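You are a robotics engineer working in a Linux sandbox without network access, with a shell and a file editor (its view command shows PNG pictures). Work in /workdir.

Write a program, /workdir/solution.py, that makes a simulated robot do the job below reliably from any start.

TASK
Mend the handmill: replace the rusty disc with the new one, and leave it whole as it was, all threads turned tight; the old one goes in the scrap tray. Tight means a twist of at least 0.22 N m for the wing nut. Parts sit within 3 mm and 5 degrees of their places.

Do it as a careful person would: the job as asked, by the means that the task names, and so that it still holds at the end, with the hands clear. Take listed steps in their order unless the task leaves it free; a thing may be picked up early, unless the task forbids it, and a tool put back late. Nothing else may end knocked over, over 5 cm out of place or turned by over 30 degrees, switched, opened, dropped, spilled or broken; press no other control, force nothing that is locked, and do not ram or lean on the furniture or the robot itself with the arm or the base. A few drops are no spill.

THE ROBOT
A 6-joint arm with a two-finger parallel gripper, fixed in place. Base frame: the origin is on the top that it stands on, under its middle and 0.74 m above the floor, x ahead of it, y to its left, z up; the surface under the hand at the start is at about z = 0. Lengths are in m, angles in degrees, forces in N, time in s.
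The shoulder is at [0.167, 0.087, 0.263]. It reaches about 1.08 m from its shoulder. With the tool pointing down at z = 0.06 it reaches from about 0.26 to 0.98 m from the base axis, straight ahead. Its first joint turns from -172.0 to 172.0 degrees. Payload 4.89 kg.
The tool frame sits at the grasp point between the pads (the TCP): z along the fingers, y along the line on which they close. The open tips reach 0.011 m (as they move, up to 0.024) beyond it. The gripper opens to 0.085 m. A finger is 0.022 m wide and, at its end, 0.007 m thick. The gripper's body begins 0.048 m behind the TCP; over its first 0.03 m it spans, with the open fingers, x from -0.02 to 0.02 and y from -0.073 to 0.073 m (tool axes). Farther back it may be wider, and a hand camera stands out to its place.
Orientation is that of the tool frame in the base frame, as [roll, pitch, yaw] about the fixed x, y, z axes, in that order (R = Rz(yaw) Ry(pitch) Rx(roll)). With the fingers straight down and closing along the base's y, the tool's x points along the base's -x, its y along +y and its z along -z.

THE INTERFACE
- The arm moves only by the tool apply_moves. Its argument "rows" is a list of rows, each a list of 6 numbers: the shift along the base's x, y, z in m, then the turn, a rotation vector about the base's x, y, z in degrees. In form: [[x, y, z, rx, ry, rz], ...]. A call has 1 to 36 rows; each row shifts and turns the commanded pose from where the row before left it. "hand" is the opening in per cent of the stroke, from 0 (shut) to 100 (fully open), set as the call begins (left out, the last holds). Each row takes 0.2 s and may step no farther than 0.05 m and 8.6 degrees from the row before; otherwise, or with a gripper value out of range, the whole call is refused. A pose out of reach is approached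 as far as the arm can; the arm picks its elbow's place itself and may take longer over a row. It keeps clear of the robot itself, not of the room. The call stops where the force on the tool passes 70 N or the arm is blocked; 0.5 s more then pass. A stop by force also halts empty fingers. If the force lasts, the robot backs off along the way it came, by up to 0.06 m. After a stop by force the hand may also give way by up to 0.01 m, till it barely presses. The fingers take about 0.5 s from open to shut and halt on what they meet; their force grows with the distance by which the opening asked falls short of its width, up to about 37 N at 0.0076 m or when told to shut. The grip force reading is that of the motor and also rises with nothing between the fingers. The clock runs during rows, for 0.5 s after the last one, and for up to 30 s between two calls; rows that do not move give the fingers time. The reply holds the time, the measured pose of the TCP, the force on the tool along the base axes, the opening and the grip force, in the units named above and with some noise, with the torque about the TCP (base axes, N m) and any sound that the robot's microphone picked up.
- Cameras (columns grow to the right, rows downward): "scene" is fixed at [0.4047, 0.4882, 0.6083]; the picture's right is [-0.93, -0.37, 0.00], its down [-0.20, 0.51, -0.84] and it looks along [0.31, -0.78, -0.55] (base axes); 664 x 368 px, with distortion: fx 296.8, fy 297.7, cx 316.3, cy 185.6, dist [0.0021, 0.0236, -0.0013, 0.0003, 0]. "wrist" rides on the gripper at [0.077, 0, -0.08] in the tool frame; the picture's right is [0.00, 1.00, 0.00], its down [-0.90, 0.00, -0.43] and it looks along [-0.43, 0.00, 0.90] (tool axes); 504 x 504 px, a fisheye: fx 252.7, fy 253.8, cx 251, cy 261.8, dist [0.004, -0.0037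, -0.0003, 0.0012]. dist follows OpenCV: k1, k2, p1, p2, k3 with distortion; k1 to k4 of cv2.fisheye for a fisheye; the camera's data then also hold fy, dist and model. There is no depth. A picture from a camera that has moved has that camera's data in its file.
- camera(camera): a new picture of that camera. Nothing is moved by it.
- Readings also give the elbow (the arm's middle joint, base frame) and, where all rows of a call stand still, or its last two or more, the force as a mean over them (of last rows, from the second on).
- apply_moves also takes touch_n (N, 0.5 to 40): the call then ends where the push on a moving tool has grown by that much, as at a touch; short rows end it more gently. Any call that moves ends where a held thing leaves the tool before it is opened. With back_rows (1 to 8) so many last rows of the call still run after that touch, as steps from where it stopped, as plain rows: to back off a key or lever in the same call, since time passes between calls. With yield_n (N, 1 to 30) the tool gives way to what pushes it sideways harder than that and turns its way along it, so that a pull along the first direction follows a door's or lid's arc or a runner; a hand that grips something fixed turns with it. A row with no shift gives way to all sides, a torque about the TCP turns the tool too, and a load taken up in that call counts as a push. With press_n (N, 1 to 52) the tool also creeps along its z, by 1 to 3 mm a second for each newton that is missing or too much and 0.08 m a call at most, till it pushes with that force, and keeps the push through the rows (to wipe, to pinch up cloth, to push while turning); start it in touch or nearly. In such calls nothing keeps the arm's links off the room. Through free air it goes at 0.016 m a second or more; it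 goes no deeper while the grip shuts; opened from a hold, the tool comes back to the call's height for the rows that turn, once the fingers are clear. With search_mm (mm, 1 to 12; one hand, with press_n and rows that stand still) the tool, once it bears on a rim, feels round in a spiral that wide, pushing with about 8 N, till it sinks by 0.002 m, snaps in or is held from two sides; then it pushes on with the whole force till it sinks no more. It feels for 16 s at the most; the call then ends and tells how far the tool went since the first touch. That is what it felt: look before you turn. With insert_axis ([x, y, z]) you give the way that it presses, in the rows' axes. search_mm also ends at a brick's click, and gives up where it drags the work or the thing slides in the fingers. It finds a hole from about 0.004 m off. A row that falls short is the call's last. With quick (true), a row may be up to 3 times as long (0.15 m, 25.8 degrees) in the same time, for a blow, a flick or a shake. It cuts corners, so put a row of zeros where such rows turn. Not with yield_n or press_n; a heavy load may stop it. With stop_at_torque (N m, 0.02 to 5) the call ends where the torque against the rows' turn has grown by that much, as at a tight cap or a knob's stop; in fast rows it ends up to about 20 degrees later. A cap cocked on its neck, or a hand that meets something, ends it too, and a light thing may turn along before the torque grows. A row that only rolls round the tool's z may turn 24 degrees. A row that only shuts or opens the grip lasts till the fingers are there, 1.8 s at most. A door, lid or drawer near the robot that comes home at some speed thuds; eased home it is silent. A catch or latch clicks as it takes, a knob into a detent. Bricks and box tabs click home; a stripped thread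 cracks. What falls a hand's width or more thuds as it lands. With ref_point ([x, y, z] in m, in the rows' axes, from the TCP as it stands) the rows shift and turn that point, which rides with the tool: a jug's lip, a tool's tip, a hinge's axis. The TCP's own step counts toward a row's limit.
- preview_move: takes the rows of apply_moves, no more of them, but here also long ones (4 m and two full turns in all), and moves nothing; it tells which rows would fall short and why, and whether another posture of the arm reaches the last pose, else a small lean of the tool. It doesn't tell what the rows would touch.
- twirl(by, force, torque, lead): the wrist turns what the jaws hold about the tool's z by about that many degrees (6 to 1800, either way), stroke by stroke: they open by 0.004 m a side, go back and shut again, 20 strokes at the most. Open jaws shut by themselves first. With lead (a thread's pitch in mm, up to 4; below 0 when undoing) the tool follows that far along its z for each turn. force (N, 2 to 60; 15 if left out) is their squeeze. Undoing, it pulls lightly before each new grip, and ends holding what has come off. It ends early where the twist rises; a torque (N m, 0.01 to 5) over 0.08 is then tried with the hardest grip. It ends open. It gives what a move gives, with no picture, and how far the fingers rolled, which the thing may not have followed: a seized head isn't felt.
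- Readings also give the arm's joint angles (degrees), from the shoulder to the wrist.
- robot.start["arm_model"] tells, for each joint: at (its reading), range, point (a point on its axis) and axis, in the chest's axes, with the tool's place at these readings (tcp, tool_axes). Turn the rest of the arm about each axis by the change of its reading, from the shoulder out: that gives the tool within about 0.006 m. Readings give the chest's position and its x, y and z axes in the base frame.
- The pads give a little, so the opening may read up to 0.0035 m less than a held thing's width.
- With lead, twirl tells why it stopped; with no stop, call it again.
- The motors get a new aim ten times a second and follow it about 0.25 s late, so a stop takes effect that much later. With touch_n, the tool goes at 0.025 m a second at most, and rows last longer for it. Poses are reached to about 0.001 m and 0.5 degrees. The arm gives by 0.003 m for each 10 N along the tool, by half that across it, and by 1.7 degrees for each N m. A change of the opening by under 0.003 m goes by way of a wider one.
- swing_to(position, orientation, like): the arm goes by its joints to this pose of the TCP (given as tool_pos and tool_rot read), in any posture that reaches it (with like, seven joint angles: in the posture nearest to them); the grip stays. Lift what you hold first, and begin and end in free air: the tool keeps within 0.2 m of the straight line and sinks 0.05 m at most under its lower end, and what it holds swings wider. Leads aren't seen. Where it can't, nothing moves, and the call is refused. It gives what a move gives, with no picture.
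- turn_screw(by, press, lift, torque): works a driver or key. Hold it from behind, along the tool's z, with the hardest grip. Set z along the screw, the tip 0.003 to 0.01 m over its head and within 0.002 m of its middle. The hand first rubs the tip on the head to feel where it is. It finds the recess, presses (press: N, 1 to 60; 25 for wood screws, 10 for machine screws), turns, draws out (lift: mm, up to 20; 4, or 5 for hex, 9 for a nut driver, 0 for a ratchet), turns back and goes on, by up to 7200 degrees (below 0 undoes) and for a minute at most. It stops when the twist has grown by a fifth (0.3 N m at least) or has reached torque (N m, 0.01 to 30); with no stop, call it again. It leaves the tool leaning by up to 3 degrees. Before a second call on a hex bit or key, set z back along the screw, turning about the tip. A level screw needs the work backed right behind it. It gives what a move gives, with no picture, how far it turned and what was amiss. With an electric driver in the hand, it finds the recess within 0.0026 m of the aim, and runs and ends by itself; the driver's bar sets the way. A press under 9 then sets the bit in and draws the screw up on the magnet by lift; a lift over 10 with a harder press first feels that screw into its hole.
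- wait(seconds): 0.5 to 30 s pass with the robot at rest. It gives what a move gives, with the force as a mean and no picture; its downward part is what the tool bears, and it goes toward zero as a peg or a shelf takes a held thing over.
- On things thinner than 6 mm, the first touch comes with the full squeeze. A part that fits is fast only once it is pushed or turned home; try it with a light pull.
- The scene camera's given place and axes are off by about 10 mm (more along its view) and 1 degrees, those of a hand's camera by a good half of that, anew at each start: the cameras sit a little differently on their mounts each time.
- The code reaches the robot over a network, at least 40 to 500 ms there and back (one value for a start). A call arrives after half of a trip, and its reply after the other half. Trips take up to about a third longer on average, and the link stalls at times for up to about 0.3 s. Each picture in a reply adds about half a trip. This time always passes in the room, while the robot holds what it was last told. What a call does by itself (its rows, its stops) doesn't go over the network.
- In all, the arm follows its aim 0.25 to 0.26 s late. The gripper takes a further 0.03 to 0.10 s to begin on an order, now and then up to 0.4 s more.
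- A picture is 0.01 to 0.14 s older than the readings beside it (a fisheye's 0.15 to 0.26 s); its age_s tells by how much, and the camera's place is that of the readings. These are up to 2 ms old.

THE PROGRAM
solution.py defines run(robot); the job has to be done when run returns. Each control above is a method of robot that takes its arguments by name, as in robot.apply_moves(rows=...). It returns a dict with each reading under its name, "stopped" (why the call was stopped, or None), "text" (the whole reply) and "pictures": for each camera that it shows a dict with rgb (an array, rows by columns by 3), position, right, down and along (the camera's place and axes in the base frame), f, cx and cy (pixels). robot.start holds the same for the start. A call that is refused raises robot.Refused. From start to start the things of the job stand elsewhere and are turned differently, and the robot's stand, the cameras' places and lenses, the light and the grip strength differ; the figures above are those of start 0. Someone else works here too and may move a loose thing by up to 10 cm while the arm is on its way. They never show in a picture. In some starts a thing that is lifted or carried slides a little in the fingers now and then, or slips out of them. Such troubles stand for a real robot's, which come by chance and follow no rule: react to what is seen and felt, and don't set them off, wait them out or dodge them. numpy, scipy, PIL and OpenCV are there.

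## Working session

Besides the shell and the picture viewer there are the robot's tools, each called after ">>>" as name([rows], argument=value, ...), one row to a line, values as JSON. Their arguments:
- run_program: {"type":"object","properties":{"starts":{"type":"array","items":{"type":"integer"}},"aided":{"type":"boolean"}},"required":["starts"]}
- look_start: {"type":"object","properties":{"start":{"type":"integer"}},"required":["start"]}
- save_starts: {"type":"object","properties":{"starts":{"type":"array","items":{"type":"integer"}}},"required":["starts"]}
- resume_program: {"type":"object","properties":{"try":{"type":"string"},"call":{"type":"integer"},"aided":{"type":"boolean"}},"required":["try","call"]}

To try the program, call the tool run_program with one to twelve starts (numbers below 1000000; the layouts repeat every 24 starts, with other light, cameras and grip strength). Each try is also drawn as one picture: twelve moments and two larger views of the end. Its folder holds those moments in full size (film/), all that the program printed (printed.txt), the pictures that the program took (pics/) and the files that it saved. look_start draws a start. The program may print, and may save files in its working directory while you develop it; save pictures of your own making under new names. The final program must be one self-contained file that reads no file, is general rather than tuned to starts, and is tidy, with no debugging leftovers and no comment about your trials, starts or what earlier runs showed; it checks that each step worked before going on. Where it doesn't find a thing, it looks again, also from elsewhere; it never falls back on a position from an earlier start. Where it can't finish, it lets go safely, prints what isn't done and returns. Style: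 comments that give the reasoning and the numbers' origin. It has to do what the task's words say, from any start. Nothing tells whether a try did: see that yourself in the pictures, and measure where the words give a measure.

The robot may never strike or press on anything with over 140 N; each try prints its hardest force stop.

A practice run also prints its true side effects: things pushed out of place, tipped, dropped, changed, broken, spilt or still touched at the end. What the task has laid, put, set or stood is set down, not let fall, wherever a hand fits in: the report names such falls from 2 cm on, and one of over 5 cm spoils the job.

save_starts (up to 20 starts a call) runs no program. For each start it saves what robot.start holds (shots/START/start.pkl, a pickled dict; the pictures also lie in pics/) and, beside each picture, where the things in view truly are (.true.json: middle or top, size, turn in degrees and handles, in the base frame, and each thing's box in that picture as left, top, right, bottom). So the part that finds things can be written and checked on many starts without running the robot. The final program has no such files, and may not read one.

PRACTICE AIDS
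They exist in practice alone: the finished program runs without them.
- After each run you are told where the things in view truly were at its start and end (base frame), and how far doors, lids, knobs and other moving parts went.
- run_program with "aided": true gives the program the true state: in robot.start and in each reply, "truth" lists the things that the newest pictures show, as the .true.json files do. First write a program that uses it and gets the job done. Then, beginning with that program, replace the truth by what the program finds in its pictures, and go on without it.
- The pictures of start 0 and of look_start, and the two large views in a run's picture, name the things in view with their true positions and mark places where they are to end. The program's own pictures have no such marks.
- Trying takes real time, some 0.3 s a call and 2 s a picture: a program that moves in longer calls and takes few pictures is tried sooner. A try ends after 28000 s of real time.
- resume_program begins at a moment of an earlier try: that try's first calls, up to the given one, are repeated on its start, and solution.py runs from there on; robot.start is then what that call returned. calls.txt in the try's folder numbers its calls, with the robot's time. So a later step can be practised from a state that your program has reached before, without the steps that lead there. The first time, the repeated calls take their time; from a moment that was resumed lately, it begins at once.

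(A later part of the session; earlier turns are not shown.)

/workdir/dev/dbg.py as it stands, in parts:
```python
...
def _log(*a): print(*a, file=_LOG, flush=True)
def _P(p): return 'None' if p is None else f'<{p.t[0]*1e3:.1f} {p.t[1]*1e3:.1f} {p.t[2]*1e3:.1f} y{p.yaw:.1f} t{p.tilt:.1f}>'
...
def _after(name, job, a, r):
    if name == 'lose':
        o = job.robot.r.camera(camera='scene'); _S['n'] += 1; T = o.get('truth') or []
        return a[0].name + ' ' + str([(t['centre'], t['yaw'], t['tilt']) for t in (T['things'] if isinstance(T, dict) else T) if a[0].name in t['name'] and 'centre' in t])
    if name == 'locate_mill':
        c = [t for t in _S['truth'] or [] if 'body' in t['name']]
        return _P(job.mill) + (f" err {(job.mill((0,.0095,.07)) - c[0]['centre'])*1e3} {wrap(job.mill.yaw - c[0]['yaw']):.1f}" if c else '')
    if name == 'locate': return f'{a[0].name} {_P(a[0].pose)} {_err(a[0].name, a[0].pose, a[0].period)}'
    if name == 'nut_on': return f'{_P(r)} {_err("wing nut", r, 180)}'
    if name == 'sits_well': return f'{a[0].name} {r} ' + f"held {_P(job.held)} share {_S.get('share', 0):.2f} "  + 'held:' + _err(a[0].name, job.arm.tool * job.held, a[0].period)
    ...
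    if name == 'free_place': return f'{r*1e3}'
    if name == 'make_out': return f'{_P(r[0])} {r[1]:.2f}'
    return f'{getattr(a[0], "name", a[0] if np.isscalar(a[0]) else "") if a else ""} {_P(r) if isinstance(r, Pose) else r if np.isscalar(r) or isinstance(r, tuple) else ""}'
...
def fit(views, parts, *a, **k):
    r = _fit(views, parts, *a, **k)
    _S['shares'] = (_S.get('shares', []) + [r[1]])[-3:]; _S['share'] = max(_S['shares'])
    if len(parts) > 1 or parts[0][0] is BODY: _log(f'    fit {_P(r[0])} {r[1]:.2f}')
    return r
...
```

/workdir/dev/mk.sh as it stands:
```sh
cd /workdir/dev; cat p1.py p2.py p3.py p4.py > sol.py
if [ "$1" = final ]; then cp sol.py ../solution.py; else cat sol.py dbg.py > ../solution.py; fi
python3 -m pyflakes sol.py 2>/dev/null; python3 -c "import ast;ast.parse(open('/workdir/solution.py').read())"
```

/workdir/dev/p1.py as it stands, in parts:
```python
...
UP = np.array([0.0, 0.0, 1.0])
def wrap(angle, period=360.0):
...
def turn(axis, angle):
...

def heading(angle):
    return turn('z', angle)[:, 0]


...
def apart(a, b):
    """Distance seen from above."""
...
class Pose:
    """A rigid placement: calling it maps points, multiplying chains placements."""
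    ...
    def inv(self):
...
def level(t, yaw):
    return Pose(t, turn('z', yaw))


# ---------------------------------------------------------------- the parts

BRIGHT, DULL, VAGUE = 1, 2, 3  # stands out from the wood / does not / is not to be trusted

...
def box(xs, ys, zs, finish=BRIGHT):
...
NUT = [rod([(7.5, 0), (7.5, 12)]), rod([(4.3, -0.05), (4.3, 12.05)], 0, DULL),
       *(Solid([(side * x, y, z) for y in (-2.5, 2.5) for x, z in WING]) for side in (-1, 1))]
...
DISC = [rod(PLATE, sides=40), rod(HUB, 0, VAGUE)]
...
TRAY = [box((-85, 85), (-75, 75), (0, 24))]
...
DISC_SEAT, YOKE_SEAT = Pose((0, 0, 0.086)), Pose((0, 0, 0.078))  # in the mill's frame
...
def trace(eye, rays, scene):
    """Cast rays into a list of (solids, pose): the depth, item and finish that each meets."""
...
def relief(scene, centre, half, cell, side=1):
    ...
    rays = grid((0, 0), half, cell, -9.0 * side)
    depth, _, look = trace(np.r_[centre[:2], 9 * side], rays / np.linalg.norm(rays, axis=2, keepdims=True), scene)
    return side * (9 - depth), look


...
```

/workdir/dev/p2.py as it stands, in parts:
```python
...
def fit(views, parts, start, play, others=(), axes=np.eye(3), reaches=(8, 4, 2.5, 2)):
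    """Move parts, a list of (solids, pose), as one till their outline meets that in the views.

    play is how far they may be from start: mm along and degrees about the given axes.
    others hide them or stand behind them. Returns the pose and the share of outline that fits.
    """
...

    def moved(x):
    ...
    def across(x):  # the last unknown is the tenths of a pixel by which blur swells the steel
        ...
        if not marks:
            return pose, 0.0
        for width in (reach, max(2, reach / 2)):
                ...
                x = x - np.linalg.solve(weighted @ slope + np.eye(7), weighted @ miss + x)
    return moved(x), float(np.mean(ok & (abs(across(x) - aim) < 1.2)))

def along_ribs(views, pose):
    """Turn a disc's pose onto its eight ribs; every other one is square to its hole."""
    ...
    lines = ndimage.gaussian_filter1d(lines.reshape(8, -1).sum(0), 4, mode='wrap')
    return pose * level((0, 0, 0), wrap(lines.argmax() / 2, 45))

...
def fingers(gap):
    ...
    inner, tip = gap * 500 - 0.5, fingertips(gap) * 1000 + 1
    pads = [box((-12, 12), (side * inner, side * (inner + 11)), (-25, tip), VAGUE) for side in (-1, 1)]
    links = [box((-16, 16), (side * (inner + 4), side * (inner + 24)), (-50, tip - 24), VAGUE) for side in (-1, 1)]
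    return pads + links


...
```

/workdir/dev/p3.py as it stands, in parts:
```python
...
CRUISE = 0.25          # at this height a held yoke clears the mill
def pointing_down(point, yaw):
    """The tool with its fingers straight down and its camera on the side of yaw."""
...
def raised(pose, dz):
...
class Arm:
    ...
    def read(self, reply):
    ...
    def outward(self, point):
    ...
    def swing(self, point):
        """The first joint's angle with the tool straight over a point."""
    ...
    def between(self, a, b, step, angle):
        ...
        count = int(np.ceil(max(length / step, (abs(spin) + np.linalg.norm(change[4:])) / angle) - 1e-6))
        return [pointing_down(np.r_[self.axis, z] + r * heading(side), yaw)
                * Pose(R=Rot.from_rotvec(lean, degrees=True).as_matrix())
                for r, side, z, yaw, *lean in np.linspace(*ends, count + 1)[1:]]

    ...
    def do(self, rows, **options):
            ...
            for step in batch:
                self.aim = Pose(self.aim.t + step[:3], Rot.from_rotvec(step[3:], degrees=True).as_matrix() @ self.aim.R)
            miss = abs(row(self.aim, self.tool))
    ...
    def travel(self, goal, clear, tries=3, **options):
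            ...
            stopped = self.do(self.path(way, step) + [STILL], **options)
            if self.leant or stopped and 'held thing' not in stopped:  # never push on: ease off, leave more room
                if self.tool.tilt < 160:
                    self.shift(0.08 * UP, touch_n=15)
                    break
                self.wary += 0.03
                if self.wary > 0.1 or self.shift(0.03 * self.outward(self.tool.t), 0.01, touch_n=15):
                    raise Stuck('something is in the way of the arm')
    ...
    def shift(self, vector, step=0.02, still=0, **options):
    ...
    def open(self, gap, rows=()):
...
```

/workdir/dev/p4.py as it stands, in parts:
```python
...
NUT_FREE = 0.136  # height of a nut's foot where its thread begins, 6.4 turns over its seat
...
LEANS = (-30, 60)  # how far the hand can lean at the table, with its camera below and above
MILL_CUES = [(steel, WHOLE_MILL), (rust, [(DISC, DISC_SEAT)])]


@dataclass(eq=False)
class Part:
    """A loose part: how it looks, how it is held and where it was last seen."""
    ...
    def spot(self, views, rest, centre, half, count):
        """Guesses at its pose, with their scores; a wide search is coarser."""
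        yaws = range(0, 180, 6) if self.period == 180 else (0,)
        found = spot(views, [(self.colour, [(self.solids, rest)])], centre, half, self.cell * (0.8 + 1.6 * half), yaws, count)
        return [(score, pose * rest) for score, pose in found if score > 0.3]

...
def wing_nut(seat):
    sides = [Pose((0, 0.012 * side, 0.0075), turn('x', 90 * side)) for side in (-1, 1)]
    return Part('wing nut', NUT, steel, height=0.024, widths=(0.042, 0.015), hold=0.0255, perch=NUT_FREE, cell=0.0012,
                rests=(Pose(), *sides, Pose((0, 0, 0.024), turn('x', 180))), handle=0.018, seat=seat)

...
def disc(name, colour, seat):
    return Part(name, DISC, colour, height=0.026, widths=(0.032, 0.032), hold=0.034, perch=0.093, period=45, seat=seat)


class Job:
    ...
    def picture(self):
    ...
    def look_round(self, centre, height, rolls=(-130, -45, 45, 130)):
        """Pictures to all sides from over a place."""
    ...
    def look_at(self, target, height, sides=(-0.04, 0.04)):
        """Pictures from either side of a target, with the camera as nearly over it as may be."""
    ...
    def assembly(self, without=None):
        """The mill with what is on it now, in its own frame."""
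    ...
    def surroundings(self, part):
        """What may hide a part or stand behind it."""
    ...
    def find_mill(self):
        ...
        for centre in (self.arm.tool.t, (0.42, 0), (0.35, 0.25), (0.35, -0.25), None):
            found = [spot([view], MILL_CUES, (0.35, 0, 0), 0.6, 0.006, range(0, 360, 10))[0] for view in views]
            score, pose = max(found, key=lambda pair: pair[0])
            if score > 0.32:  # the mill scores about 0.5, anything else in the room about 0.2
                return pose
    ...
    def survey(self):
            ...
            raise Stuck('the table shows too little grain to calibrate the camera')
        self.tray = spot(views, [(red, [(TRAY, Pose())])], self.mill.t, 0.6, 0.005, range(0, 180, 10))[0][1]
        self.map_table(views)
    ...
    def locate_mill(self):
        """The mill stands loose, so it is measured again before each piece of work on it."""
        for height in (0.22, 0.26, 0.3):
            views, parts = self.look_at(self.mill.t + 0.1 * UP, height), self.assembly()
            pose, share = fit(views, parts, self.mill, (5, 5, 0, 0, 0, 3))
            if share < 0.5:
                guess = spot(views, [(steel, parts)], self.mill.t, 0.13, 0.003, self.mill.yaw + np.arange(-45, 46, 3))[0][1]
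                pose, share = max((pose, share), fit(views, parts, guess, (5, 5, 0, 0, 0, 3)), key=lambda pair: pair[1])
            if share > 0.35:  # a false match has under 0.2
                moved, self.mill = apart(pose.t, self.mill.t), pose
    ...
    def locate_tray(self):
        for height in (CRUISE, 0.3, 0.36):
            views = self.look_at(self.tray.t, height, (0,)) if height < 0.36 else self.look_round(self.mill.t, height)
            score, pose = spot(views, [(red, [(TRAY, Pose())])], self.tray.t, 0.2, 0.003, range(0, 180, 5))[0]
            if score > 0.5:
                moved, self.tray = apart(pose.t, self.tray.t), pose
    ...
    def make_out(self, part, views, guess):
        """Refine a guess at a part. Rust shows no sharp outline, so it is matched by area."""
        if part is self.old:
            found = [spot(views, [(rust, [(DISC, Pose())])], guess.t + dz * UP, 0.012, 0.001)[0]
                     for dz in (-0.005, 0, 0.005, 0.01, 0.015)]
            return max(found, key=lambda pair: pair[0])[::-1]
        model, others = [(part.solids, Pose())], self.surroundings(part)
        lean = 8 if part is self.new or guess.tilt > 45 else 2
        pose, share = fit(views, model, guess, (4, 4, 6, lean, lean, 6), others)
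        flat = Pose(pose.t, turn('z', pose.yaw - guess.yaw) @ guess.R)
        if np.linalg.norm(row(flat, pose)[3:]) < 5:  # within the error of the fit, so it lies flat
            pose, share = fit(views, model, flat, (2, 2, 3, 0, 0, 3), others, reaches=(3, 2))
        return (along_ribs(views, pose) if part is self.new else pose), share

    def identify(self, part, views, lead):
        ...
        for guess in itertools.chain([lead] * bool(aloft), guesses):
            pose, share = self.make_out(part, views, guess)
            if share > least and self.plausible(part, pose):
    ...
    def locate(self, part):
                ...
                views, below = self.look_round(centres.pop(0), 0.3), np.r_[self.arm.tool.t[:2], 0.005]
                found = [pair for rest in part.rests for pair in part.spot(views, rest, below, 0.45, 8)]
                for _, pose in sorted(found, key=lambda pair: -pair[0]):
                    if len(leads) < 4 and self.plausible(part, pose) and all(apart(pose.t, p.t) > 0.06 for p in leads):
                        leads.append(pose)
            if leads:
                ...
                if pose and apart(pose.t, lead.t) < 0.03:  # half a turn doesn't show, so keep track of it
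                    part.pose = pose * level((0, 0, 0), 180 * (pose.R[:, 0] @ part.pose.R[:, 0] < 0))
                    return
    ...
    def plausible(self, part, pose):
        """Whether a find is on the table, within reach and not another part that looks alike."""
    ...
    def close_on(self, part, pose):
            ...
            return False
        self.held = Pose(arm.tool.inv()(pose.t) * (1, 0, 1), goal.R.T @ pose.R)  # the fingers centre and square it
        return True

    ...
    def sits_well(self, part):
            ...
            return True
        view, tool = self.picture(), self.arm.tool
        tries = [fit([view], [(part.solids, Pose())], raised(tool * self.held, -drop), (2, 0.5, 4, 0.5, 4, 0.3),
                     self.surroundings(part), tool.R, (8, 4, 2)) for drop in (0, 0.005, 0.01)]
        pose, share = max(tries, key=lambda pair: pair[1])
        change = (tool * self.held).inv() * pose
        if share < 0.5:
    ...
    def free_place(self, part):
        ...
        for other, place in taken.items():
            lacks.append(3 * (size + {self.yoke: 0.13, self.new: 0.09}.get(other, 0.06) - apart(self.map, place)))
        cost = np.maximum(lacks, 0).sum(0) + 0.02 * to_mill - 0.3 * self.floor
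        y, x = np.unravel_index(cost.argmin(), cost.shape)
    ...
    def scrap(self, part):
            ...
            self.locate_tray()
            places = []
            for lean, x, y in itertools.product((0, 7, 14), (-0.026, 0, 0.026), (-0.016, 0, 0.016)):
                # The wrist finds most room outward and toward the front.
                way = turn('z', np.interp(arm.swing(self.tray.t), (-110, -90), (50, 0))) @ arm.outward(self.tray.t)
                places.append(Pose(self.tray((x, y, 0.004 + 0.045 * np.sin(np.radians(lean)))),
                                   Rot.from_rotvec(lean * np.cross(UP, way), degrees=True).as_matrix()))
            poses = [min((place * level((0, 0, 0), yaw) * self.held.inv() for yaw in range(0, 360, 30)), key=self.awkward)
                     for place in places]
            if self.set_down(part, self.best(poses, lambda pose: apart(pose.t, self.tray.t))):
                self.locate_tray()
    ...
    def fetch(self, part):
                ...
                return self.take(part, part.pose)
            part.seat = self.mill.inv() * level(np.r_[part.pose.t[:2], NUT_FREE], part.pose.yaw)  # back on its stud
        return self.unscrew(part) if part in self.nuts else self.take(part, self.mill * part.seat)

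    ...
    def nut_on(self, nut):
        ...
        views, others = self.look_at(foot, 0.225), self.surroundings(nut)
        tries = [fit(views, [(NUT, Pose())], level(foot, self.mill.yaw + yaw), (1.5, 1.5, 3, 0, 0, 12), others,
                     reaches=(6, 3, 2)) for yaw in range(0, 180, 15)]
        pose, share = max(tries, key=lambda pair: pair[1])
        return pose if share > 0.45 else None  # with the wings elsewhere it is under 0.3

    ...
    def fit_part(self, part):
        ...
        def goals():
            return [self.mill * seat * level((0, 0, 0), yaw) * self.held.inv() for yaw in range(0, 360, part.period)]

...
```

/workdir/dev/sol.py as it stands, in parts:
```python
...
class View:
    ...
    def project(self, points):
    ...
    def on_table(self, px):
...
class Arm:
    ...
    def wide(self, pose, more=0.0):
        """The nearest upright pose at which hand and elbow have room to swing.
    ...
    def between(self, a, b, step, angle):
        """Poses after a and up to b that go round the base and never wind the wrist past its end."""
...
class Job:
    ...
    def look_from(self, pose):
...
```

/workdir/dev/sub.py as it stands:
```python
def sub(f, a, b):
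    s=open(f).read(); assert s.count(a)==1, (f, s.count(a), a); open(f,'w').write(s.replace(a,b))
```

```bash
cd /workdir/dev; mkdir -p bak2; cp p1.py p2.py p3.py p4.py dbg.py bak2/; python3 - <<'E'
from sub import sub
sub('p1.py','''def heading(angle):''','''def rotation(vector):
    return Rot.from_rotvec(vector, degrees=True).as_matrix()


def heading(angle):''')
sub('p1.py','''    return Pose(t, turn('z', yaw))
''','''    return Pose(t, turn('z', yaw))


def spun(yaw):
    return Pose(R=turn('z', yaw))
''')
sub('p1.py','''    depth, _, look = trace(np.r_[centre[:2], 9 * side], rays / np.linalg.norm(rays, axis=2, keepdims=True), scene)
''','''    rays /= np.linalg.norm(rays, axis=2, keepdims=True)
    depth, _, look = trace(np.r_[centre[:2], 9 * side], rays, scene)
''')
s=open('p1.py').read()
s+='''

def likeliest(finds):
    return max(finds, key=lambda find: find[0])
'''
open('p1.py','w').write(s)
sub('p2.py','Returns the pose and the share of outline that fits.','Returns the share of outline that fits, and the pose.')
sub('p2.py','return pose, 0.0','return 0.0, pose')
sub('p2.py','return moved(x), float(np.mean(ok & (abs(across(x) - aim) < 1.2)))','return float(np.mean(ok & (abs(across(x) - aim) < 1.2))), moved(x)')
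sub('p2.py','pose * level((0, 0, 0), wrap(lines.argmax() / 2, 45))','pose * spun(wrap(lines.argmax() / 2, 45))')
sub('p2.py','''    pads = [box((-12, 12), (side * inner, side * (inner + 11)), (-25, tip), VAGUE) for side in (-1, 1)]
    links = [box((-16, 16), (side * (inner + 4), side * (inner + 24)), (-50, tip - 24), VAGUE) for side in (-1, 1)]
    return pads + links
''','''    pad = (-12, 12), np.array([inner, inner + 11]), (-25, tip)
    link = (-16, 16), np.array([inner + 4, inner + 24]), (-50, tip - 24)
    return [box(xs, side * ys, zs, VAGUE) for xs, ys, zs in (pad, link) for side in (-1, 1)]
''')
sub('p3.py','''                self.aim = Pose(self.aim.t + step[:3], Rot.from_rotvec(step[3:], degrees=True).as_matrix() @ self.aim.R)''',
'''                self.aim = Pose(self.aim.t + step[:3], rotation(step[3:]) @ self.aim.R)''')
sub('p3.py','''        return [pointing_down(np.r_[self.axis, z] + r * heading(side), yaw)
                * Pose(R=Rot.from_rotvec(lean, degrees=True).as_matrix())
''','''        return [pointing_down(np.r_[self.axis, z] + r * heading(side), yaw) * Pose(R=rotation(lean))
''')
sub('p3.py','''            if self.leant or stopped and 'held thing' not in stopped:  # never push on: ease off, leave more room
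                if self.tool.tilt < 160:
                    self.shift(0.08 * UP, touch_n=15)
                    break
                self.wary += 0.03
''','''            if self.leant or stopped and 'held thing' not in stopped:  # never push on
                if self.tool.tilt < 160:  # a leaning hand brings the forearm low
                    self.shift(0.08 * UP, touch_n=15)
                    break
                self.wary += 0.03
''')
sub('p4.py','''        found = spot(views, [(self.colour, [(self.solids, rest)])], centre, half, self.cell * (0.8 + 1.6 * half), yaws, count)
''','''        cell = self.cell * (0.8 + 1.6 * half)
        found = spot(views, [(self.colour, [(self.solids, rest)])], centre, half, cell, yaws, count)
''')
sub('p4.py','''hold=0.0255, perch=NUT_FREE, cell=0.0012,
                rests=(Pose(), *sides, Pose((0, 0, 0.024), turn('x', 180))), handle=0.018, seat=seat)''',
'''hold=0.0255, perch=NUT_FREE,
                cell=0.0012, rests=(Pose(), *sides, upside_down), handle=0.018, seat=seat)''')
sub('p4.py','''    return Part('wing nut',''','''    upside_down = Pose((0, 0, 0.024), turn('x', 180))
    return Part('wing nut',''')
sub('p4.py','''perch=0.093, period=45, seat=seat)''','''perch=0.093,
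                period=45, seat=seat)''')
sub('p4.py','''            found = [spot([view], MILL_CUES, (0.35, 0, 0), 0.6, 0.006, range(0, 360, 10))[0] for view in views]
            score, pose = max(found, key=lambda pair: pair[0])
''','''            score, pose = likeliest(spot([view], MILL_CUES, (0.35, 0, 0), 0.6, 0.006, range(0, 360, 10))[0]
                                    for view in views)
''')
sub('p4.py','''        for height in (0.22, 0.26, 0.3):
            views, parts = self.look_at(self.mill.t + 0.1 * UP, height), self.assembly()
            pose, share = fit(views, parts, self.mill, (5, 5, 0, 0, 0, 3))
            if share < 0.5:
                guess = spot(views, [(steel, parts)], self.mill.t, 0.13, 0.003, self.mill.yaw + np.arange(-45, 46, 3))[0][1]
                pose, share = max((pose, share), fit(views, parts, guess, (5, 5, 0, 0, 0, 3)), key=lambda pair: pair[1])
''','''        parts, play = self.assembly(), (5, 5, 0, 0, 0, 3)
        for height in (0.22, 0.26, 0.3):
            views = self.look_at(self.mill.t + 0.1 * UP, height)
            share, pose = fit(views, parts, self.mill, play)
            if share < 0.5:
                yaws = self.mill.yaw + np.arange(-45, 46, 3)
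                guess = spot(views, [(steel, parts)], self.mill.t, 0.13, 0.003, yaws)[0][1]
                share, pose = likeliest([(share, pose), fit(views, parts, guess, play)])
''')
sub('p4.py','''        for height in (CRUISE, 0.3, 0.36):
            views = self.look_at(self.tray.t, height, (0,)) if height < 0.36 else self.look_round(self.mill.t, height)
            score, pose = spot(views, [(red, [(TRAY, Pose())])], self.tray.t, 0.2, 0.003, range(0, 180, 5))[0]
''','''        for height in (CRUISE, 0.3, None):
            views = self.look_at(self.tray.t, height, (0,)) if height else self.look_round(self.mill.t, 0.36)
            score, pose = spot(views, TRAY_CUES, self.tray.t, 0.2, 0.003, range(0, 180, 5))[0]
''')
sub('p4.py','''spot(views, [(red, [(TRAY, Pose())])], self.mill.t''','''spot(views, TRAY_CUES, self.mill.t''')
sub('p4.py','''(rust, [(DISC, DISC_SEAT)])]
''','''(rust, [(DISC, DISC_SEAT)])]
TRAY_CUES = [(red, [(TRAY, Pose())])]
''')
sub('p4.py','''            found = [spot(views, [(rust, [(DISC, Pose())])], guess.t + dz * UP, 0.012, 0.001)[0]
                     for dz in (-0.005, 0, 0.005, 0.01, 0.015)]
            return max(found, key=lambda pair: pair[0])[::-1]
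''','''            return likeliest(spot(views, [(rust, [(DISC, Pose())])], guess.t + dz * UP, 0.012, 0.001)[0]
                             for dz in (-0.005, 0, 0.005, 0.01, 0.015))
''')
sub('p4.py','pose, share = fit(views, model, guess','share, pose = fit(views, model, guess')
sub('p4.py','pose, share = fit(views, model, flat','share, pose = fit(views, model, flat')
sub('p4.py','return (along_ribs(views, pose) if part is self.new else pose), share','return share, along_ribs(views, pose) if part is self.new else pose')
sub('p4.py','pose, share = self.make_out(','share, pose = self.make_out(')
sub('p4.py','''                found = [pair for rest in part.rests for pair in part.spot(views, rest, below, 0.45, 8)]
                for _, pose in sorted(found, key=lambda pair: -pair[0]):
                    if len(leads) < 4 and self.plausible(part, pose) and all(apart(pose.t, p.t) > 0.06 for p in leads):
''','''                finds = [find for rest in part.rests for find in part.spot(views, rest, below, 0.45, 8)]
                for _, pose in sorted(finds, key=lambda find: -find[0]):
                    fresh = all(apart(pose.t, lead.t) > 0.06 for lead in leads)
                    if len(leads) < 4 and fresh and self.plausible(part, pose):
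''')
sub('p4.py','''pose * level((0, 0, 0), 180 * (pose.R[:, 0] @ part.pose.R[:, 0] < 0))''','''pose * spun(180 * (pose.R[:, 0] @ part.pose.R[:, 0] < 0))''')
sub('p4.py','''        self.held = Pose(arm.tool.inv()(pose.t) * (1, 0, 1), goal.R.T @ pose.R)  # the fingers centre and square it
''','''        # As they close, the fingers centre the part and square it.
        self.held = Pose(arm.tool.inv()(pose.t) * (1, 0, 1), goal.R.T @ pose.R)
''')
sub('p4.py','''        view, tool = self.picture(), self.arm.tool
        tries = [fit([view], [(part.solids, Pose())], raised(tool * self.held, -drop), (2, 0.5, 4, 0.5, 4, 0.3),
                     self.surroundings(part), tool.R, (8, 4, 2)) for drop in (0, 0.005, 0.01)]
        pose, share = max(tries, key=lambda pair: pair[1])
''','''        views, tool, play = [self.picture()], self.arm.tool, (2, 0.5, 4, 0.5, 4, 0.3)
        share, pose = likeliest(fit(views, [(part.solids, Pose())], raised(tool * self.held, -drop), play,
                                    self.surroundings(part), tool.R, (8, 4, 2)) for drop in (0, 0.005, 0.01))
''')
sub('p4.py','''            lacks.append(3 * (size + {self.yoke: 0.13, self.new: 0.09}.get(other, 0.06) - apart(self.map, place)))
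''','''            room = {self.yoke: 0.13, self.new: 0.09}.get(other, 0.06)  # with the hand that will fetch it
            lacks.append(3 * (size + room - apart(self.map, place)))
''')
sub('p4.py','''            places = []
            for lean, x, y in itertools.product((0, 7, 14), (-0.026, 0, 0.026), (-0.016, 0, 0.016)):
                # The wrist finds most room outward and toward the front.
                way = turn('z', np.interp(arm.swing(self.tray.t), (-110, -90), (50, 0))) @ arm.outward(self.tray.t)
                places.append(Pose(self.tray((x, y, 0.004 + 0.045 * np.sin(np.radians(lean)))),
                                   Rot.from_rotvec(lean * np.cross(UP, way), degrees=True).as_matrix()))
            poses = [min((place * level((0, 0, 0), yaw) * self.held.inv() for yaw in range(0, 360, 30)), key=self.awkward)
                     for place in places]
''','''            # The wrist finds most room outward and, far round to the right, toward the front.
            forward = np.interp(arm.swing(self.tray.t), (-110, -90), (50, 0))
            hinge, poses = turn('z', 90 + forward) @ arm.outward(self.tray.t), []
            for lean, x, y in itertools.product((0, 7, 14), (-0.026, 0, 0.026), (-0.016, 0, 0.016)):
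                place = Pose(self.tray((x, y, 0.004 + 0.045 * np.sin(np.radians(lean)))), rotation(lean * hinge))
                options = [place * spun(yaw) * self.held.inv() for yaw in range(0, 360, 30)]
                poses.append(min(options, key=self.awkward))
''')
sub('p4.py','''            part.seat = self.mill.inv() * level(np.r_[part.pose.t[:2], NUT_FREE], part.pose.yaw)  # back on its stud
''','''            on_stud = level(np.r_[part.pose.t[:2], NUT_FREE], part.pose.yaw)  # it has dropped back onto it
            part.seat = self.mill.inv() * on_stud
''')
sub('p4.py','''self.mill * seat * level((0, 0, 0), yaw) * self.held.inv()''','''self.mill * seat * spun(yaw) * self.held.inv()''')
sub('p4.py','''        tries = [fit(views, [(NUT, Pose())], level(foot, self.mill.yaw + yaw), (1.5, 1.5, 3, 0, 0, 12), others,
                     reaches=(6, 3, 2)) for yaw in range(0, 180, 15)]
        pose, share = max(tries, key=lambda pair: pair[1])
''','''        guesses = (level(foot, self.mill.yaw + yaw) for yaw in range(0, 180, 15))
        share, pose = likeliest(fit(views, [(NUT, Pose())], guess, (1.5, 1.5, 3, 0, 0, 12), others,
                                    reaches=(6, 3, 2)) for guess in guesses)
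''')
sub('dbg.py',"return f'{_P(r[0])} {r[1]:.2f}'","return f'{_P(r[1])} {r[0]:.2f}'")
sub('dbg.py',"+ [r[1]])[-3:]","+ [r[0]])[-3:]")
sub('dbg.py',"_log(f'    fit {_P(r[0])} {r[1]:.2f}')","_log(f'    fit {_P(r[1])} {r[0]:.2f}')")
E
sh mk.sh; awk 'length>110{print FILENAME":"FNR": "length": "$0}' p1.py p2.py p3.py p4.py | cut -c1-200; grep -n "level((0, 0, 0)\|pair" p?.py; python3 -m pyflakes --version
```

```text
p2.py:130: 111:         return np.concatenate([(b.project(a.on_table(here)) - there).ravel() for a, here, b, there in matches])
p3.py:128: 111:         """Waypoints up, across and down, or None if out of reach; clear gives the safe height over a point."""
p3.py:136: 111:             ways.append([low[0], a, *(self.wide(p, more) for p in self.between(a, b, 0.2, 120)), low[1], goal])
p4.py:132: 111:         """A cost for tool poses near centre, at a given gap: how deep the hand would stand in other things."""
p4.py:176: 111:         return [self.look_from(pose) for pose in sorted(poses, key=lambda pose: apart(pose.t, self.arm.aim.t))]
p4.py:423: 113:                 place = Pose(self.tray((x, y, 0.004 + 0.045 * np.sin(np.radians(lean)))), rotation(lean * hinge))
p4.py:717: 111:                 print(f'Stopped, as {reason}. Not done: ' + ', '.join(name for name, *_ in steps[done:]) + '.')
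p1.py:292:    """The best few places for a thing as (score, pose); its cues are (colour, scene) pairs."""
p2.py:102:        pairs = []
p2.py:115:                pairs.append((points[y, x], points[y, x] + np.r_[(peak - reach) * cell, 0]))
p2.py:116:        if pairs:
p2.py:117:            here, there = np.swapaxes(pairs, 0, 1)
python3.13: No module named pyflakes
```

```bash
cd /workdir/dev; python3 - <<'E'
from sub import sub
sub('p2.py','''        return np.concatenate([(b.project(a.on_table(here)) - there).ravel() for a, here, b, there in matches])''',
'''        return np.vstack([b.project(a.on_table(here)) - there for a, here, b, there in matches]).ravel()''')
sub('p3.py','Waypoints up, across and down, or None if out of reach; clear gives the safe height over a point.','Waypoints up, across and down, or None if out of reach; clear gives a point\'s safe height.')
sub('p3.py','''            ways.append([low[0], a, *(self.wide(p, more) for p in self.between(a, b, 0.2, 120)), low[1], goal])''',
'''            across = [self.wide(p, more) for p in self.between(a, b, 0.2, 120)]
            ways.append([low[0], a, *across, low[1], goal])''')
sub('p4.py','A cost for tool poses near centre, at a given gap: how deep the hand would stand in other things.','A cost for tool poses and gaps near centre: how deep the hand would stand in other things.')
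sub('p4.py','''        return [self.look_from(pose) for pose in sorted(poses, key=lambda pose: apart(pose.t, self.arm.aim.t))]''',
'''        poses.sort(key=lambda pose: apart(pose.t, self.arm.aim.t))
        return [self.look_from(pose) for pose in poses]''')
sub('p4.py','''                place = Pose(self.tray((x, y, 0.004 + 0.045 * np.sin(np.radians(lean)))), rotation(lean * hinge))
''','''                z = 0.004 + 0.045 * np.sin(np.radians(lean))  # its rim on the tray's floor
                place = Pose(self.tray((x, y, z)), rotation(lean * hinge))
''')
sub('p4.py','''                print(f'Stopped, as {reason}. Not done: ' + ', '.join(name for name, *_ in steps[done:]) + '.')
''','''                left = ', '.join(name for name, *_ in steps[done:])
                print(f'Stopped, as {reason}. Not done: {left}.')
''')
E
cat > lint.py <<'E'
import ast,builtins,re,symtable
src=open('/workdir/dev/sol.py').read(); t=ast.parse(src)
top=symtable.symtable(src,'s','exec'); g={s.get_name() for s in top.get_symbols() if s.is_assigned() or s.is_imported() or s.is_namespace()}
def walk(tb):
    for s in tb.get_symbols():
        if s.is_global() and s.is_referenced() and s.get_name() not in g and not hasattr(builtins,s.get_name()): print('undefined',tb.get_name(),s.get_name())
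    for c in tb.get_children(): walk(c)
walk(top)
names=set(g)|{n.name for n in ast.walk(t) if isinstance(n,ast.FunctionDef)}|{n.attr for n in ast.walk(t) if isinstance(n,ast.Attribute) and isinstance(n.ctx,ast.Store)}
for n in sorted(names):
    if len(re.findall(r'\b'+n+r'\b',src))<2: print('unused',n)
for f in ast.walk(t):
    if isinstance(f,ast.FunctionDef):
        st={n.id for n in ast.walk(f) if isinstance(n,ast.Name) and isinstance(n.ctx,ast.Store)}|{a.arg for a in f.args.args}
        ld={n.id for n in ast.walk(f) if isinstance(n,ast.Name) and isinstance(n.ctx,ast.Load)}
        if st-ld-{'_','self'}: print('unused local',f.name,st-ld)
print(len(src.split('\n')), max(map(len,src.split('\n'))))
E
sh mk.sh; python3 lint.py; grep -n "^_DROP" ../solution.py
```

```text
unused __call__
unused __mul__
unused run
1398 109
1404:_DROP = {}; _SEED = 0; _MAXDROP = 4; _TILT = 0
```

>>> run_program(starts=[1008,1009,1010,1011,1012,1013,1014,1015,1016,1017,1018,1019], aided=true)

```text
start 1008: the program ran to its end; ended at 848 s after 509 calls; force stops 0; side effects: none; picture: runs/035_start1008/film.png
truly, at the start (base frame, m): handmill body middle [0.326, -0.073, 0.07], turned -172.0 degrees; new disc middle [0.732, 0.078, 0.023], turned 100.0 degrees; mill yoke middle [0.325, -0.064, 0.117], turned -172.0 degrees; wing nut middle [0.388, -0.054, 0.14], turned -172.0 degrees; wing nut middle [0.261, -0.073, 0.14], turned -172.0 degrees; rusty disc middle [0.325, -0.064, 0.099], turned -172.0 degrees; scrap tray top [0.109, -0.283, 0.004], turned -164.0 degrees
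truly, at the end (base frame, m): handmill body middle [0.327, -0.071, 0.07], turned -171.0 degrees; new disc middle [0.326, -0.061, 0.099], turned 99.0 degrees; mill yoke middle [0.326, -0.062, 0.117], turned -171.0 degrees; wing nut middle [0.388, -0.052, 0.14], turned -169.0 degrees; wing nut middle [0.262, -0.071, 0.14], turned -9.0 degrees; rusty disc middle [0.118, -0.281, 0.017], turned 28.0 degrees; scrap tray top [0.109, -0.283, 0.004], turned -164.0 degrees; mill leaflet middle [0.314, -0.506, 0.133], turned -136.0 degrees; scrap tray middle [0.109, -0.283, 0.014], turned -164.0 degrees
The mill is mended.
t 848.1 calls 509

start 1009: the program ran to its end; ended at 875 s after 537 calls; force stops 0; side effects: none; picture: runs/035_start1009/film.png
truly, at the start (base frame, m): handmill body middle [0.446, -0.07, 0.07], turned -76.0 degrees; new disc middle [0.297, 0.171, 0.023], turned 9.0 degrees; mill yoke middle [0.436, -0.072, 0.117], turned -76.0 degrees; wing nut middle [0.421, -0.01, 0.14], turned -76.0 degrees; wing nut middle [0.451, -0.134, 0.14], turned -76.0 degrees; rusty disc middle [0.436, -0.072, 0.099], turned -76.0 degrees; scrap tray top [0.624, -0.293, 0.004], turned -63.0 degrees; mill leaflet middle [0.794, -0.006, 0.133], turned -45.0 degrees
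truly, at the end (base frame, m): handmill body middle [0.445, -0.069, 0.07], turned -76.0 degrees; new disc middle [0.435, -0.071, 0.099], turned -81.0 degrees; mill yoke middle [0.435, -0.072, 0.117], turned -76.0 degrees; wing nut middle [0.42, -0.009, 0.14], turned -161.0 degrees; wing nut middle [0.451, -0.134, 0.14], turned -177.0 degrees; rusty disc middle [0.625, -0.292, 0.017], turned -60.0 degrees; scrap tray top [0.624, -0.293, 0.004], turned -63.0 degrees; scrap tray middle [0.624, -0.293, 0.014], turned -63.0 degrees; mill leaflet middle [0.794, -0.006, 0.133], turned -45.0 degrees
The mill is mended.
t 875.3 calls 537

start 1010: the program ran to its end; ended at 895 s after 431 calls; force stops 0; side effects: none; picture: runs/035_start1010/film.png
truly, at the start (base frame, m): handmill body middle [0.166, 0.496, 0.07], turned 45.0 degrees; new disc middle [0.043, 0.36, 0.013], turned 9.0 degrees; mill yoke middle [0.173, 0.489, 0.117], turned 45.0 degrees; wing nut middle [0.127, 0.444, 0.14], turned 45.0 degrees; wing nut middle [0.218, 0.534, 0.14], turned 45.0 degrees; rusty disc middle [0.173, 0.489, 0.099], turned 45.0 degrees; scrap tray top [0.335, 0.69, 0.004], turned 18.0 degrees
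truly, at the end (base frame, m): handmill body middle [0.165, 0.496, 0.07], turned 45.0 degrees; new disc middle [0.172, 0.49, 0.099], turned -45.0 degrees; mill yoke middle [0.172, 0.49, 0.117], turned 45.0 degrees; wing nut middle [0.127, 0.444, 0.14], turned 104.0 degrees; wing nut middle [0.218, 0.534, 0.14], turned -81.0 degrees; rusty disc middle [0.334, 0.691, 0.017], turned 60.0 degrees; scrap tray top [0.335, 0.69, 0.004], turned 18.0 degrees; scrap tray middle [0.335, 0.69, 0.014], turned 18.0 degrees; mill leaflet middle [0.122, 0.927, 0.133], turned 38.0 degrees
The mill is mended.
t 895.0 calls 431

start 1011: the program ran to its end; ended at 844 s after 434 calls; force stops 0; side effects: none; picture: runs/035_start1011/film.png
truly, at the start (base frame, m): handmill body middle [0.275, -0.312, 0.07], turned -92.0 degrees; new disc middle [0.403, -0.05, 0.023], turned -170.0 degrees; mill yoke middle [0.265, -0.312, 0.117], turned -92.0 degrees; wing nut middle [0.268, -0.248, 0.14], turned -92.0 degrees; wing nut middle [0.262, -0.376, 0.14], turned -92.0 degrees; rusty disc middle [0.265, -0.312, 0.099], turned -92.0 degrees; scrap tray top [0.219, -0.594, 0.004], turned -61.0 degrees; scrap tray middle [0.219, -0.594, 0.014], turned -61.0 degrees
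truly, at the end (base frame, m): handmill body middle [0.274, -0.312, 0.07], turned -92.0 degrees; new disc middle [0.264, -0.312, 0.099], turned 178.0 degrees; mill yoke middle [0.264, -0.311, 0.117], turned -92.0 degrees; wing nut middle [0.267, -0.247, 0.14], turned -37.0 degrees; wing nut middle [0.262, -0.375, 0.14], turned 140.0 degrees; rusty disc middle [0.217, -0.593, 0.017], turned -90.0 degrees; scrap tray top [0.219, -0.594, 0.004], turned -61.0 degrees; mill leaflet middle [0.568, -0.525, 0.133], turned -94.0 degrees; scrap tray middle [0.219, -0.594, 0.014], turned -61.0 degrees
The mill is mended.
t 844.1 calls 434

start 1012: the program ran to its end; ended at 775 s after 427 calls; force stops 0; side effects: none; picture: runs/035_start1012/film.png
truly, at the start (base frame, m): handmill body middle [0.406, 0.01, 0.07], turned -43.0 degrees; new disc middle [0.322, 0.319, 0.023], turned 118.0 degrees; mill yoke middle [0.399, 0.003, 0.117], turned -43.0 degrees; wing nut middle [0.352, 0.046, 0.14], turned -43.0 degrees; wing nut middle [0.445, -0.041, 0.14], turned -43.0 degrees; rusty disc middle [0.399, 0.003, 0.099], turned -43.0 degrees; scrap tray top [0.571, -0.211, 0.004], turned -17.0 degrees; scrap tray middle [0.571, -0.211, 0.014], turned -17.0 degrees
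truly, at the end (base frame, m): handmill body middle [0.405, 0.01, 0.07], turned -43.0 degrees; new disc middle [0.398, 0.003, 0.099], turned 48.0 degrees; mill yoke middle [0.399, 0.002, 0.117], turned -43.0 degrees; wing nut middle [0.351, 0.046, 0.14], turned -161.0 degrees; wing nut middle [0.445, -0.041, 0.14], turned -164.0 degrees; rusty disc middle [0.57, -0.21, 0.017], turned -60.0 degrees; scrap tray top [0.571, -0.211, 0.004], turned -17.0 degrees; scrap tray middle [0.571, -0.211, 0.014], turned -17.0 degrees; mill leaflet middle [0.823, -0.091, 0.133], turned -43.0 degrees
The mill is mended.
t 775.0 calls 427

start 1013: the program ran to its end; ended at 842 s after 513 calls; force stops 0; side effects: none; picture: runs/035_start1013/film.png
truly, at the start (base frame, m): handmill body middle [0.342, 0.011, 0.07], turned -165.0 degrees; new disc middle [0.558, 0.185, 0.022], turned -28.0 degrees; mill yoke middle [0.339, 0.02, 0.117], turned -165.0 degrees; wing nut middle [0.401, 0.037, 0.14], turned -165.0 degrees; wing nut middle [0.277, 0.004, 0.14], turned -165.0 degrees; rusty disc middle [0.339, 0.02, 0.099], turned -165.0 degrees; scrap tray top [0.214, -0.245, 0.004], turned -144.0 degrees; mill leaflet middle [0.408, -0.38, 0.133], turned -133.0 degrees
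truly, at the end (base frame, m): handmill body middle [0.341, 0.012, 0.07], turned -162.0 degrees; new disc middle [0.338, 0.021, 0.099], turned -72.0 degrees; mill yoke middle [0.339, 0.023, 0.117], turned -162.0 degrees; wing nut middle [0.399, 0.041, 0.14], turned 31.0 degrees; wing nut middle [0.277, 0.003, 0.14], turned 15.0 degrees; rusty disc middle [0.219, -0.24, 0.017], turned 150.0 degrees; scrap tray top [0.214, -0.245, 0.004], turned -144.0 degrees; mill leaflet middle [0.408, -0.38, 0.133], turned -133.0 degrees; scrap tray middle [0.214, -0.245, 0.014], turned -144.0 degrees
The mill is mended.
t 841.6 calls 513

start 1014: the program ran to its end; ended at 145 s after 132 calls; force stops 0; side effects: none; picture: runs/035_start1014/film.png
truly, at the start (base frame, m): handmill body middle [0.307, 0.162, 0.07], turned -127.0 degrees; new disc middle [0.37, 0.434, 0.023], turned 79.0 degrees; mill yoke middle [0.299, 0.168, 0.117], turned -127.0 degrees; wing nut middle [0.338, 0.219, 0.14], turned -127.0 degrees; wing nut middle [0.261, 0.116, 0.14], turned -127.0 degrees; rusty disc middle [0.299, 0.168, 0.099], turned -127.0 degrees; scrap tray top [0.283, -0.161, 0.004], turned -99.0 degrees; mill leaflet middle [0.578, -0.105, 0.133], turned -91.0 degrees
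truly, at the end (base frame, m): handmill body middle [0.319, 0.169, 0.07], turned -128.0 degrees; new disc middle [0.37, 0.434, 0.023], turned 79.0 degrees; mill yoke middle [0.311, 0.175, 0.117], turned -128.0 degrees; wing nut middle [0.351, 0.225, 0.14], turned -128.0 degrees; wing nut middle [0.272, 0.125, 0.14], turned -128.0 degrees; rusty disc middle [0.311, 0.175, 0.099], turned -128.0 degrees; scrap tray top [0.283, -0.161, 0.004], turned -99.0 degrees; mill parts board middle [0.229, 0.496, 0.005], turned -97.0 degrees
Stopped, as the mill does not slide. Not done: make room for the hand, take a wing nut off, take a wing nut off, take the yoke off, scrap the rusty disc, fit the new disc, put the yoke back, screw a wing nut tight, screw a wing nut tight, leave the mill whole in its place.
t 145.3 calls 132

start 1015: the program ran to its end; ended at 786 s after 426 calls; force stops 0; side effects: none; picture: runs/035_start1015/film.png
truly, at the start (base frame, m): handmill body middle [0.49, -0.143, 0.07], turned -39.0 degrees; new disc middle [0.429, 0.105, 0.021], turned 102.0 degrees; mill yoke middle [0.484, -0.151, 0.117], turned -39.0 degrees; wing nut middle [0.434, -0.11, 0.14], turned -39.0 degrees; wing nut middle [0.534, -0.191, 0.14], turned -39.0 degrees; rusty disc middle [0.484, -0.151, 0.099], turned -39.0 degrees; scrap tray top [0.714, -0.36, 0.004], turned -65.0 degrees
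truly, at the end (base frame, m): handmill body middle [0.49, -0.143, 0.07], turned -39.0 degrees; new disc middle [0.484, -0.151, 0.099], turned 51.0 degrees; mill yoke middle [0.484, -0.151, 0.117], turned -39.0 degrees; wing nut middle [0.434, -0.11, 0.14], turned 3.0 degrees; wing nut middle [0.533, -0.191, 0.14], turned 2.0 degrees; rusty disc middle [0.715, -0.361, 0.017], turned -30.0 degrees; scrap tray top [0.714, -0.36, 0.004], turned -65.0 degrees; mill leaflet middle [0.851, -0.107, 0.133], turned -37.0 degrees; scrap tray middle [0.714, -0.36, 0.014], turned -65.0 degrees
The mill is mended.
t 785.6 calls 426

start 1016: the program ran to its end; ended at 783 s after 476 calls; force stops 0; side effects: none; picture: runs/035_start1016/film.png
truly, at the start (base frame, m): handmill body middle [0.36, -0.213, 0.07], turned 142.0 degrees; new disc middle [0.772, -0.344, 0.023], turned -100.0 degrees; mill yoke middle [0.366, -0.205, 0.117], turned 142.0 degrees; wing nut middle [0.416, -0.244, 0.14], turned 142.0 degrees; wing nut middle [0.315, -0.165, 0.14], turned 142.0 degrees; rusty disc middle [0.366, -0.205, 0.099], turned 142.0 degrees; scrap tray top [0.072, -0.278, 0.004], turned -170.0 degrees
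truly, at the end (base frame, m): handmill body middle [0.359, -0.212, 0.07], turned 142.0 degrees; new disc middle [0.366, -0.205, 0.099], turned -127.0 degrees; mill yoke middle [0.366, -0.204, 0.117], turned 142.0 degrees; wing nut middle [0.416, -0.244, 0.14], turned 170.0 degrees; wing nut middle [0.315, -0.165, 0.14], turned -17.0 degrees; rusty disc middle [0.102, -0.288, 0.017], turned 90.0 degrees; scrap tray top [0.072, -0.278, 0.004], turned -170.0 degrees; scrap tray middle [0.072, -0.278, 0.014], turned -170.0 degrees; mill leaflet middle [0.06, -0.55, 0.133], turned 174.0 degrees
The mill is mended.
t 782.6 calls 476

start 1017: the program ran to its end; ended at 813 s after 477 calls; force stops 0; side effects: none; picture: runs/035_start1017/film.png
truly, at the start (base frame, m): handmill body middle [0.445, -0.071, 0.07], turned -10.0 degrees; new disc middle [0.283, 0.257, 0.023], turned 15.0 degrees; mill yoke middle [0.443, -0.081, 0.117], turned -10.0 degrees; wing nut middle [0.38, -0.069, 0.14], turned -10.0 degrees; wing nut middle [0.506, -0.092, 0.14], turned -10.0 degrees; rusty disc middle [0.443, -0.081, 0.099], turned -10.0 degrees; scrap tray top [0.643, -0.26, 0.004], turned -44.0 degrees; mill parts board middle [0.262, 0.282, 0.005], turned -61.0 degrees
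truly, at the end (base frame, m): handmill body middle [0.444, -0.07, 0.07], turned -11.0 degrees; new disc middle [0.441, -0.081, 0.099], turned -101.0 degrees; mill yoke middle [0.443, -0.08, 0.117], turned -11.0 degrees; wing nut middle [0.379, -0.068, 0.14], turned -8.0 degrees; wing nut middle [0.505, -0.092, 0.14], turned 11.0 degrees; rusty disc middle [0.643, -0.261, 0.017], turned -11.0 degrees; scrap tray top [0.643, -0.26, 0.004], turned -44.0 degrees; scrap tray middle [0.643, -0.26, 0.014], turned -44.0 degrees; mill leaflet middle [0.853, -0.066, 0.133], turned -41.0 degrees
The mill is mended.
t 813.3 calls 477

start 1018: the program ran to its end; ended at 805 s after 461 calls; force stops 0; side effects: none; picture: runs/035_start1018/film.png
truly, at the start (base frame, m): handmill body middle [0.371, -0.293, 0.07], turned -158.0 degrees; new disc middle [0.67, -0.317, 0.023], turned 24.0 degrees; mill yoke middle [0.368, -0.283, 0.117], turned -158.0 degrees; wing nut middle [0.427, -0.26, 0.14], turned -158.0 degrees; wing nut middle [0.308, -0.307, 0.14], turned -158.0 degrees; rusty disc middle [0.368, -0.283, 0.099], turned -158.0 degrees; scrap tray top [0.117, -0.284, 0.004], turned -165.0 degrees; mill leaflet middle [0.089, -0.579, 0.133], turned 180.0 degrees; scrap tray middle [0.117, -0.284, 0.014], turned -165.0 degrees
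truly, at the end (base frame, m): handmill body middle [0.37, -0.292, 0.07], turned -159.0 degrees; new disc middle [0.367, -0.282, 0.099], turned 21.0 degrees; mill yoke middle [0.366, -0.283, 0.117], turned -159.0 degrees; wing nut middle [0.426, -0.259, 0.14], turned -11.0 degrees; wing nut middle [0.307, -0.305, 0.14], turned 151.0 degrees; rusty disc middle [0.118, -0.28, 0.017], turned 150.0 degrees; scrap tray top [0.117, -0.284, 0.004], turned -165.0 degrees; scrap tray middle [0.117, -0.284, 0.014], turned -165.0 degrees; mill leaflet middle [0.089, -0.579, 0.133], turned 180.0 degrees
The mill is mended.
t 804.6 calls 461

start 1019: the program ran to its end; ended at 756 s after 436 calls; force stops 0; side effects: none; picture: runs/035_start1019/film.png
truly, at the start (base frame, m): handmill body middle [0.408, 0.211, 0.07], turned 27.0 degrees; new disc middle [0.071, 0.412, 0.023], turned -52.0 degrees; mill yoke middle [0.413, 0.202, 0.117], turned 27.0 degrees; wing nut middle [0.356, 0.173, 0.14], turned 27.0 degrees; wing nut middle [0.47, 0.231, 0.14], turned 27.0 degrees; rusty disc middle [0.413, 0.202, 0.099], turned 27.0 degrees; scrap tray top [0.672, 0.232, 0.004], turned 17.0 degrees; scrap tray middle [0.672, 0.232, 0.014], turned 17.0 degrees
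truly, at the end (base frame, m): handmill body middle [0.408, 0.21, 0.07], turned 26.0 degrees; new disc middle [0.413, 0.202, 0.099], turned -64.0 degrees; mill yoke middle [0.413, 0.201, 0.117], turned 26.0 degrees; wing nut middle [0.355, 0.173, 0.14], turned 51.0 degrees; wing nut middle [0.47, 0.23, 0.14], turned -130.0 degrees; rusty disc middle [0.673, 0.23, 0.017], turned 30.0 degrees; scrap tray top [0.672, 0.232, 0.004], turned 17.0 degrees; scrap tray middle [0.672, 0.232, 0.014], turned 17.0 degrees; mill leaflet middle [0.707, 0.517, 0.133], turned -10.0 degrees
The mill is mended.
t 756.0 calls 436
```

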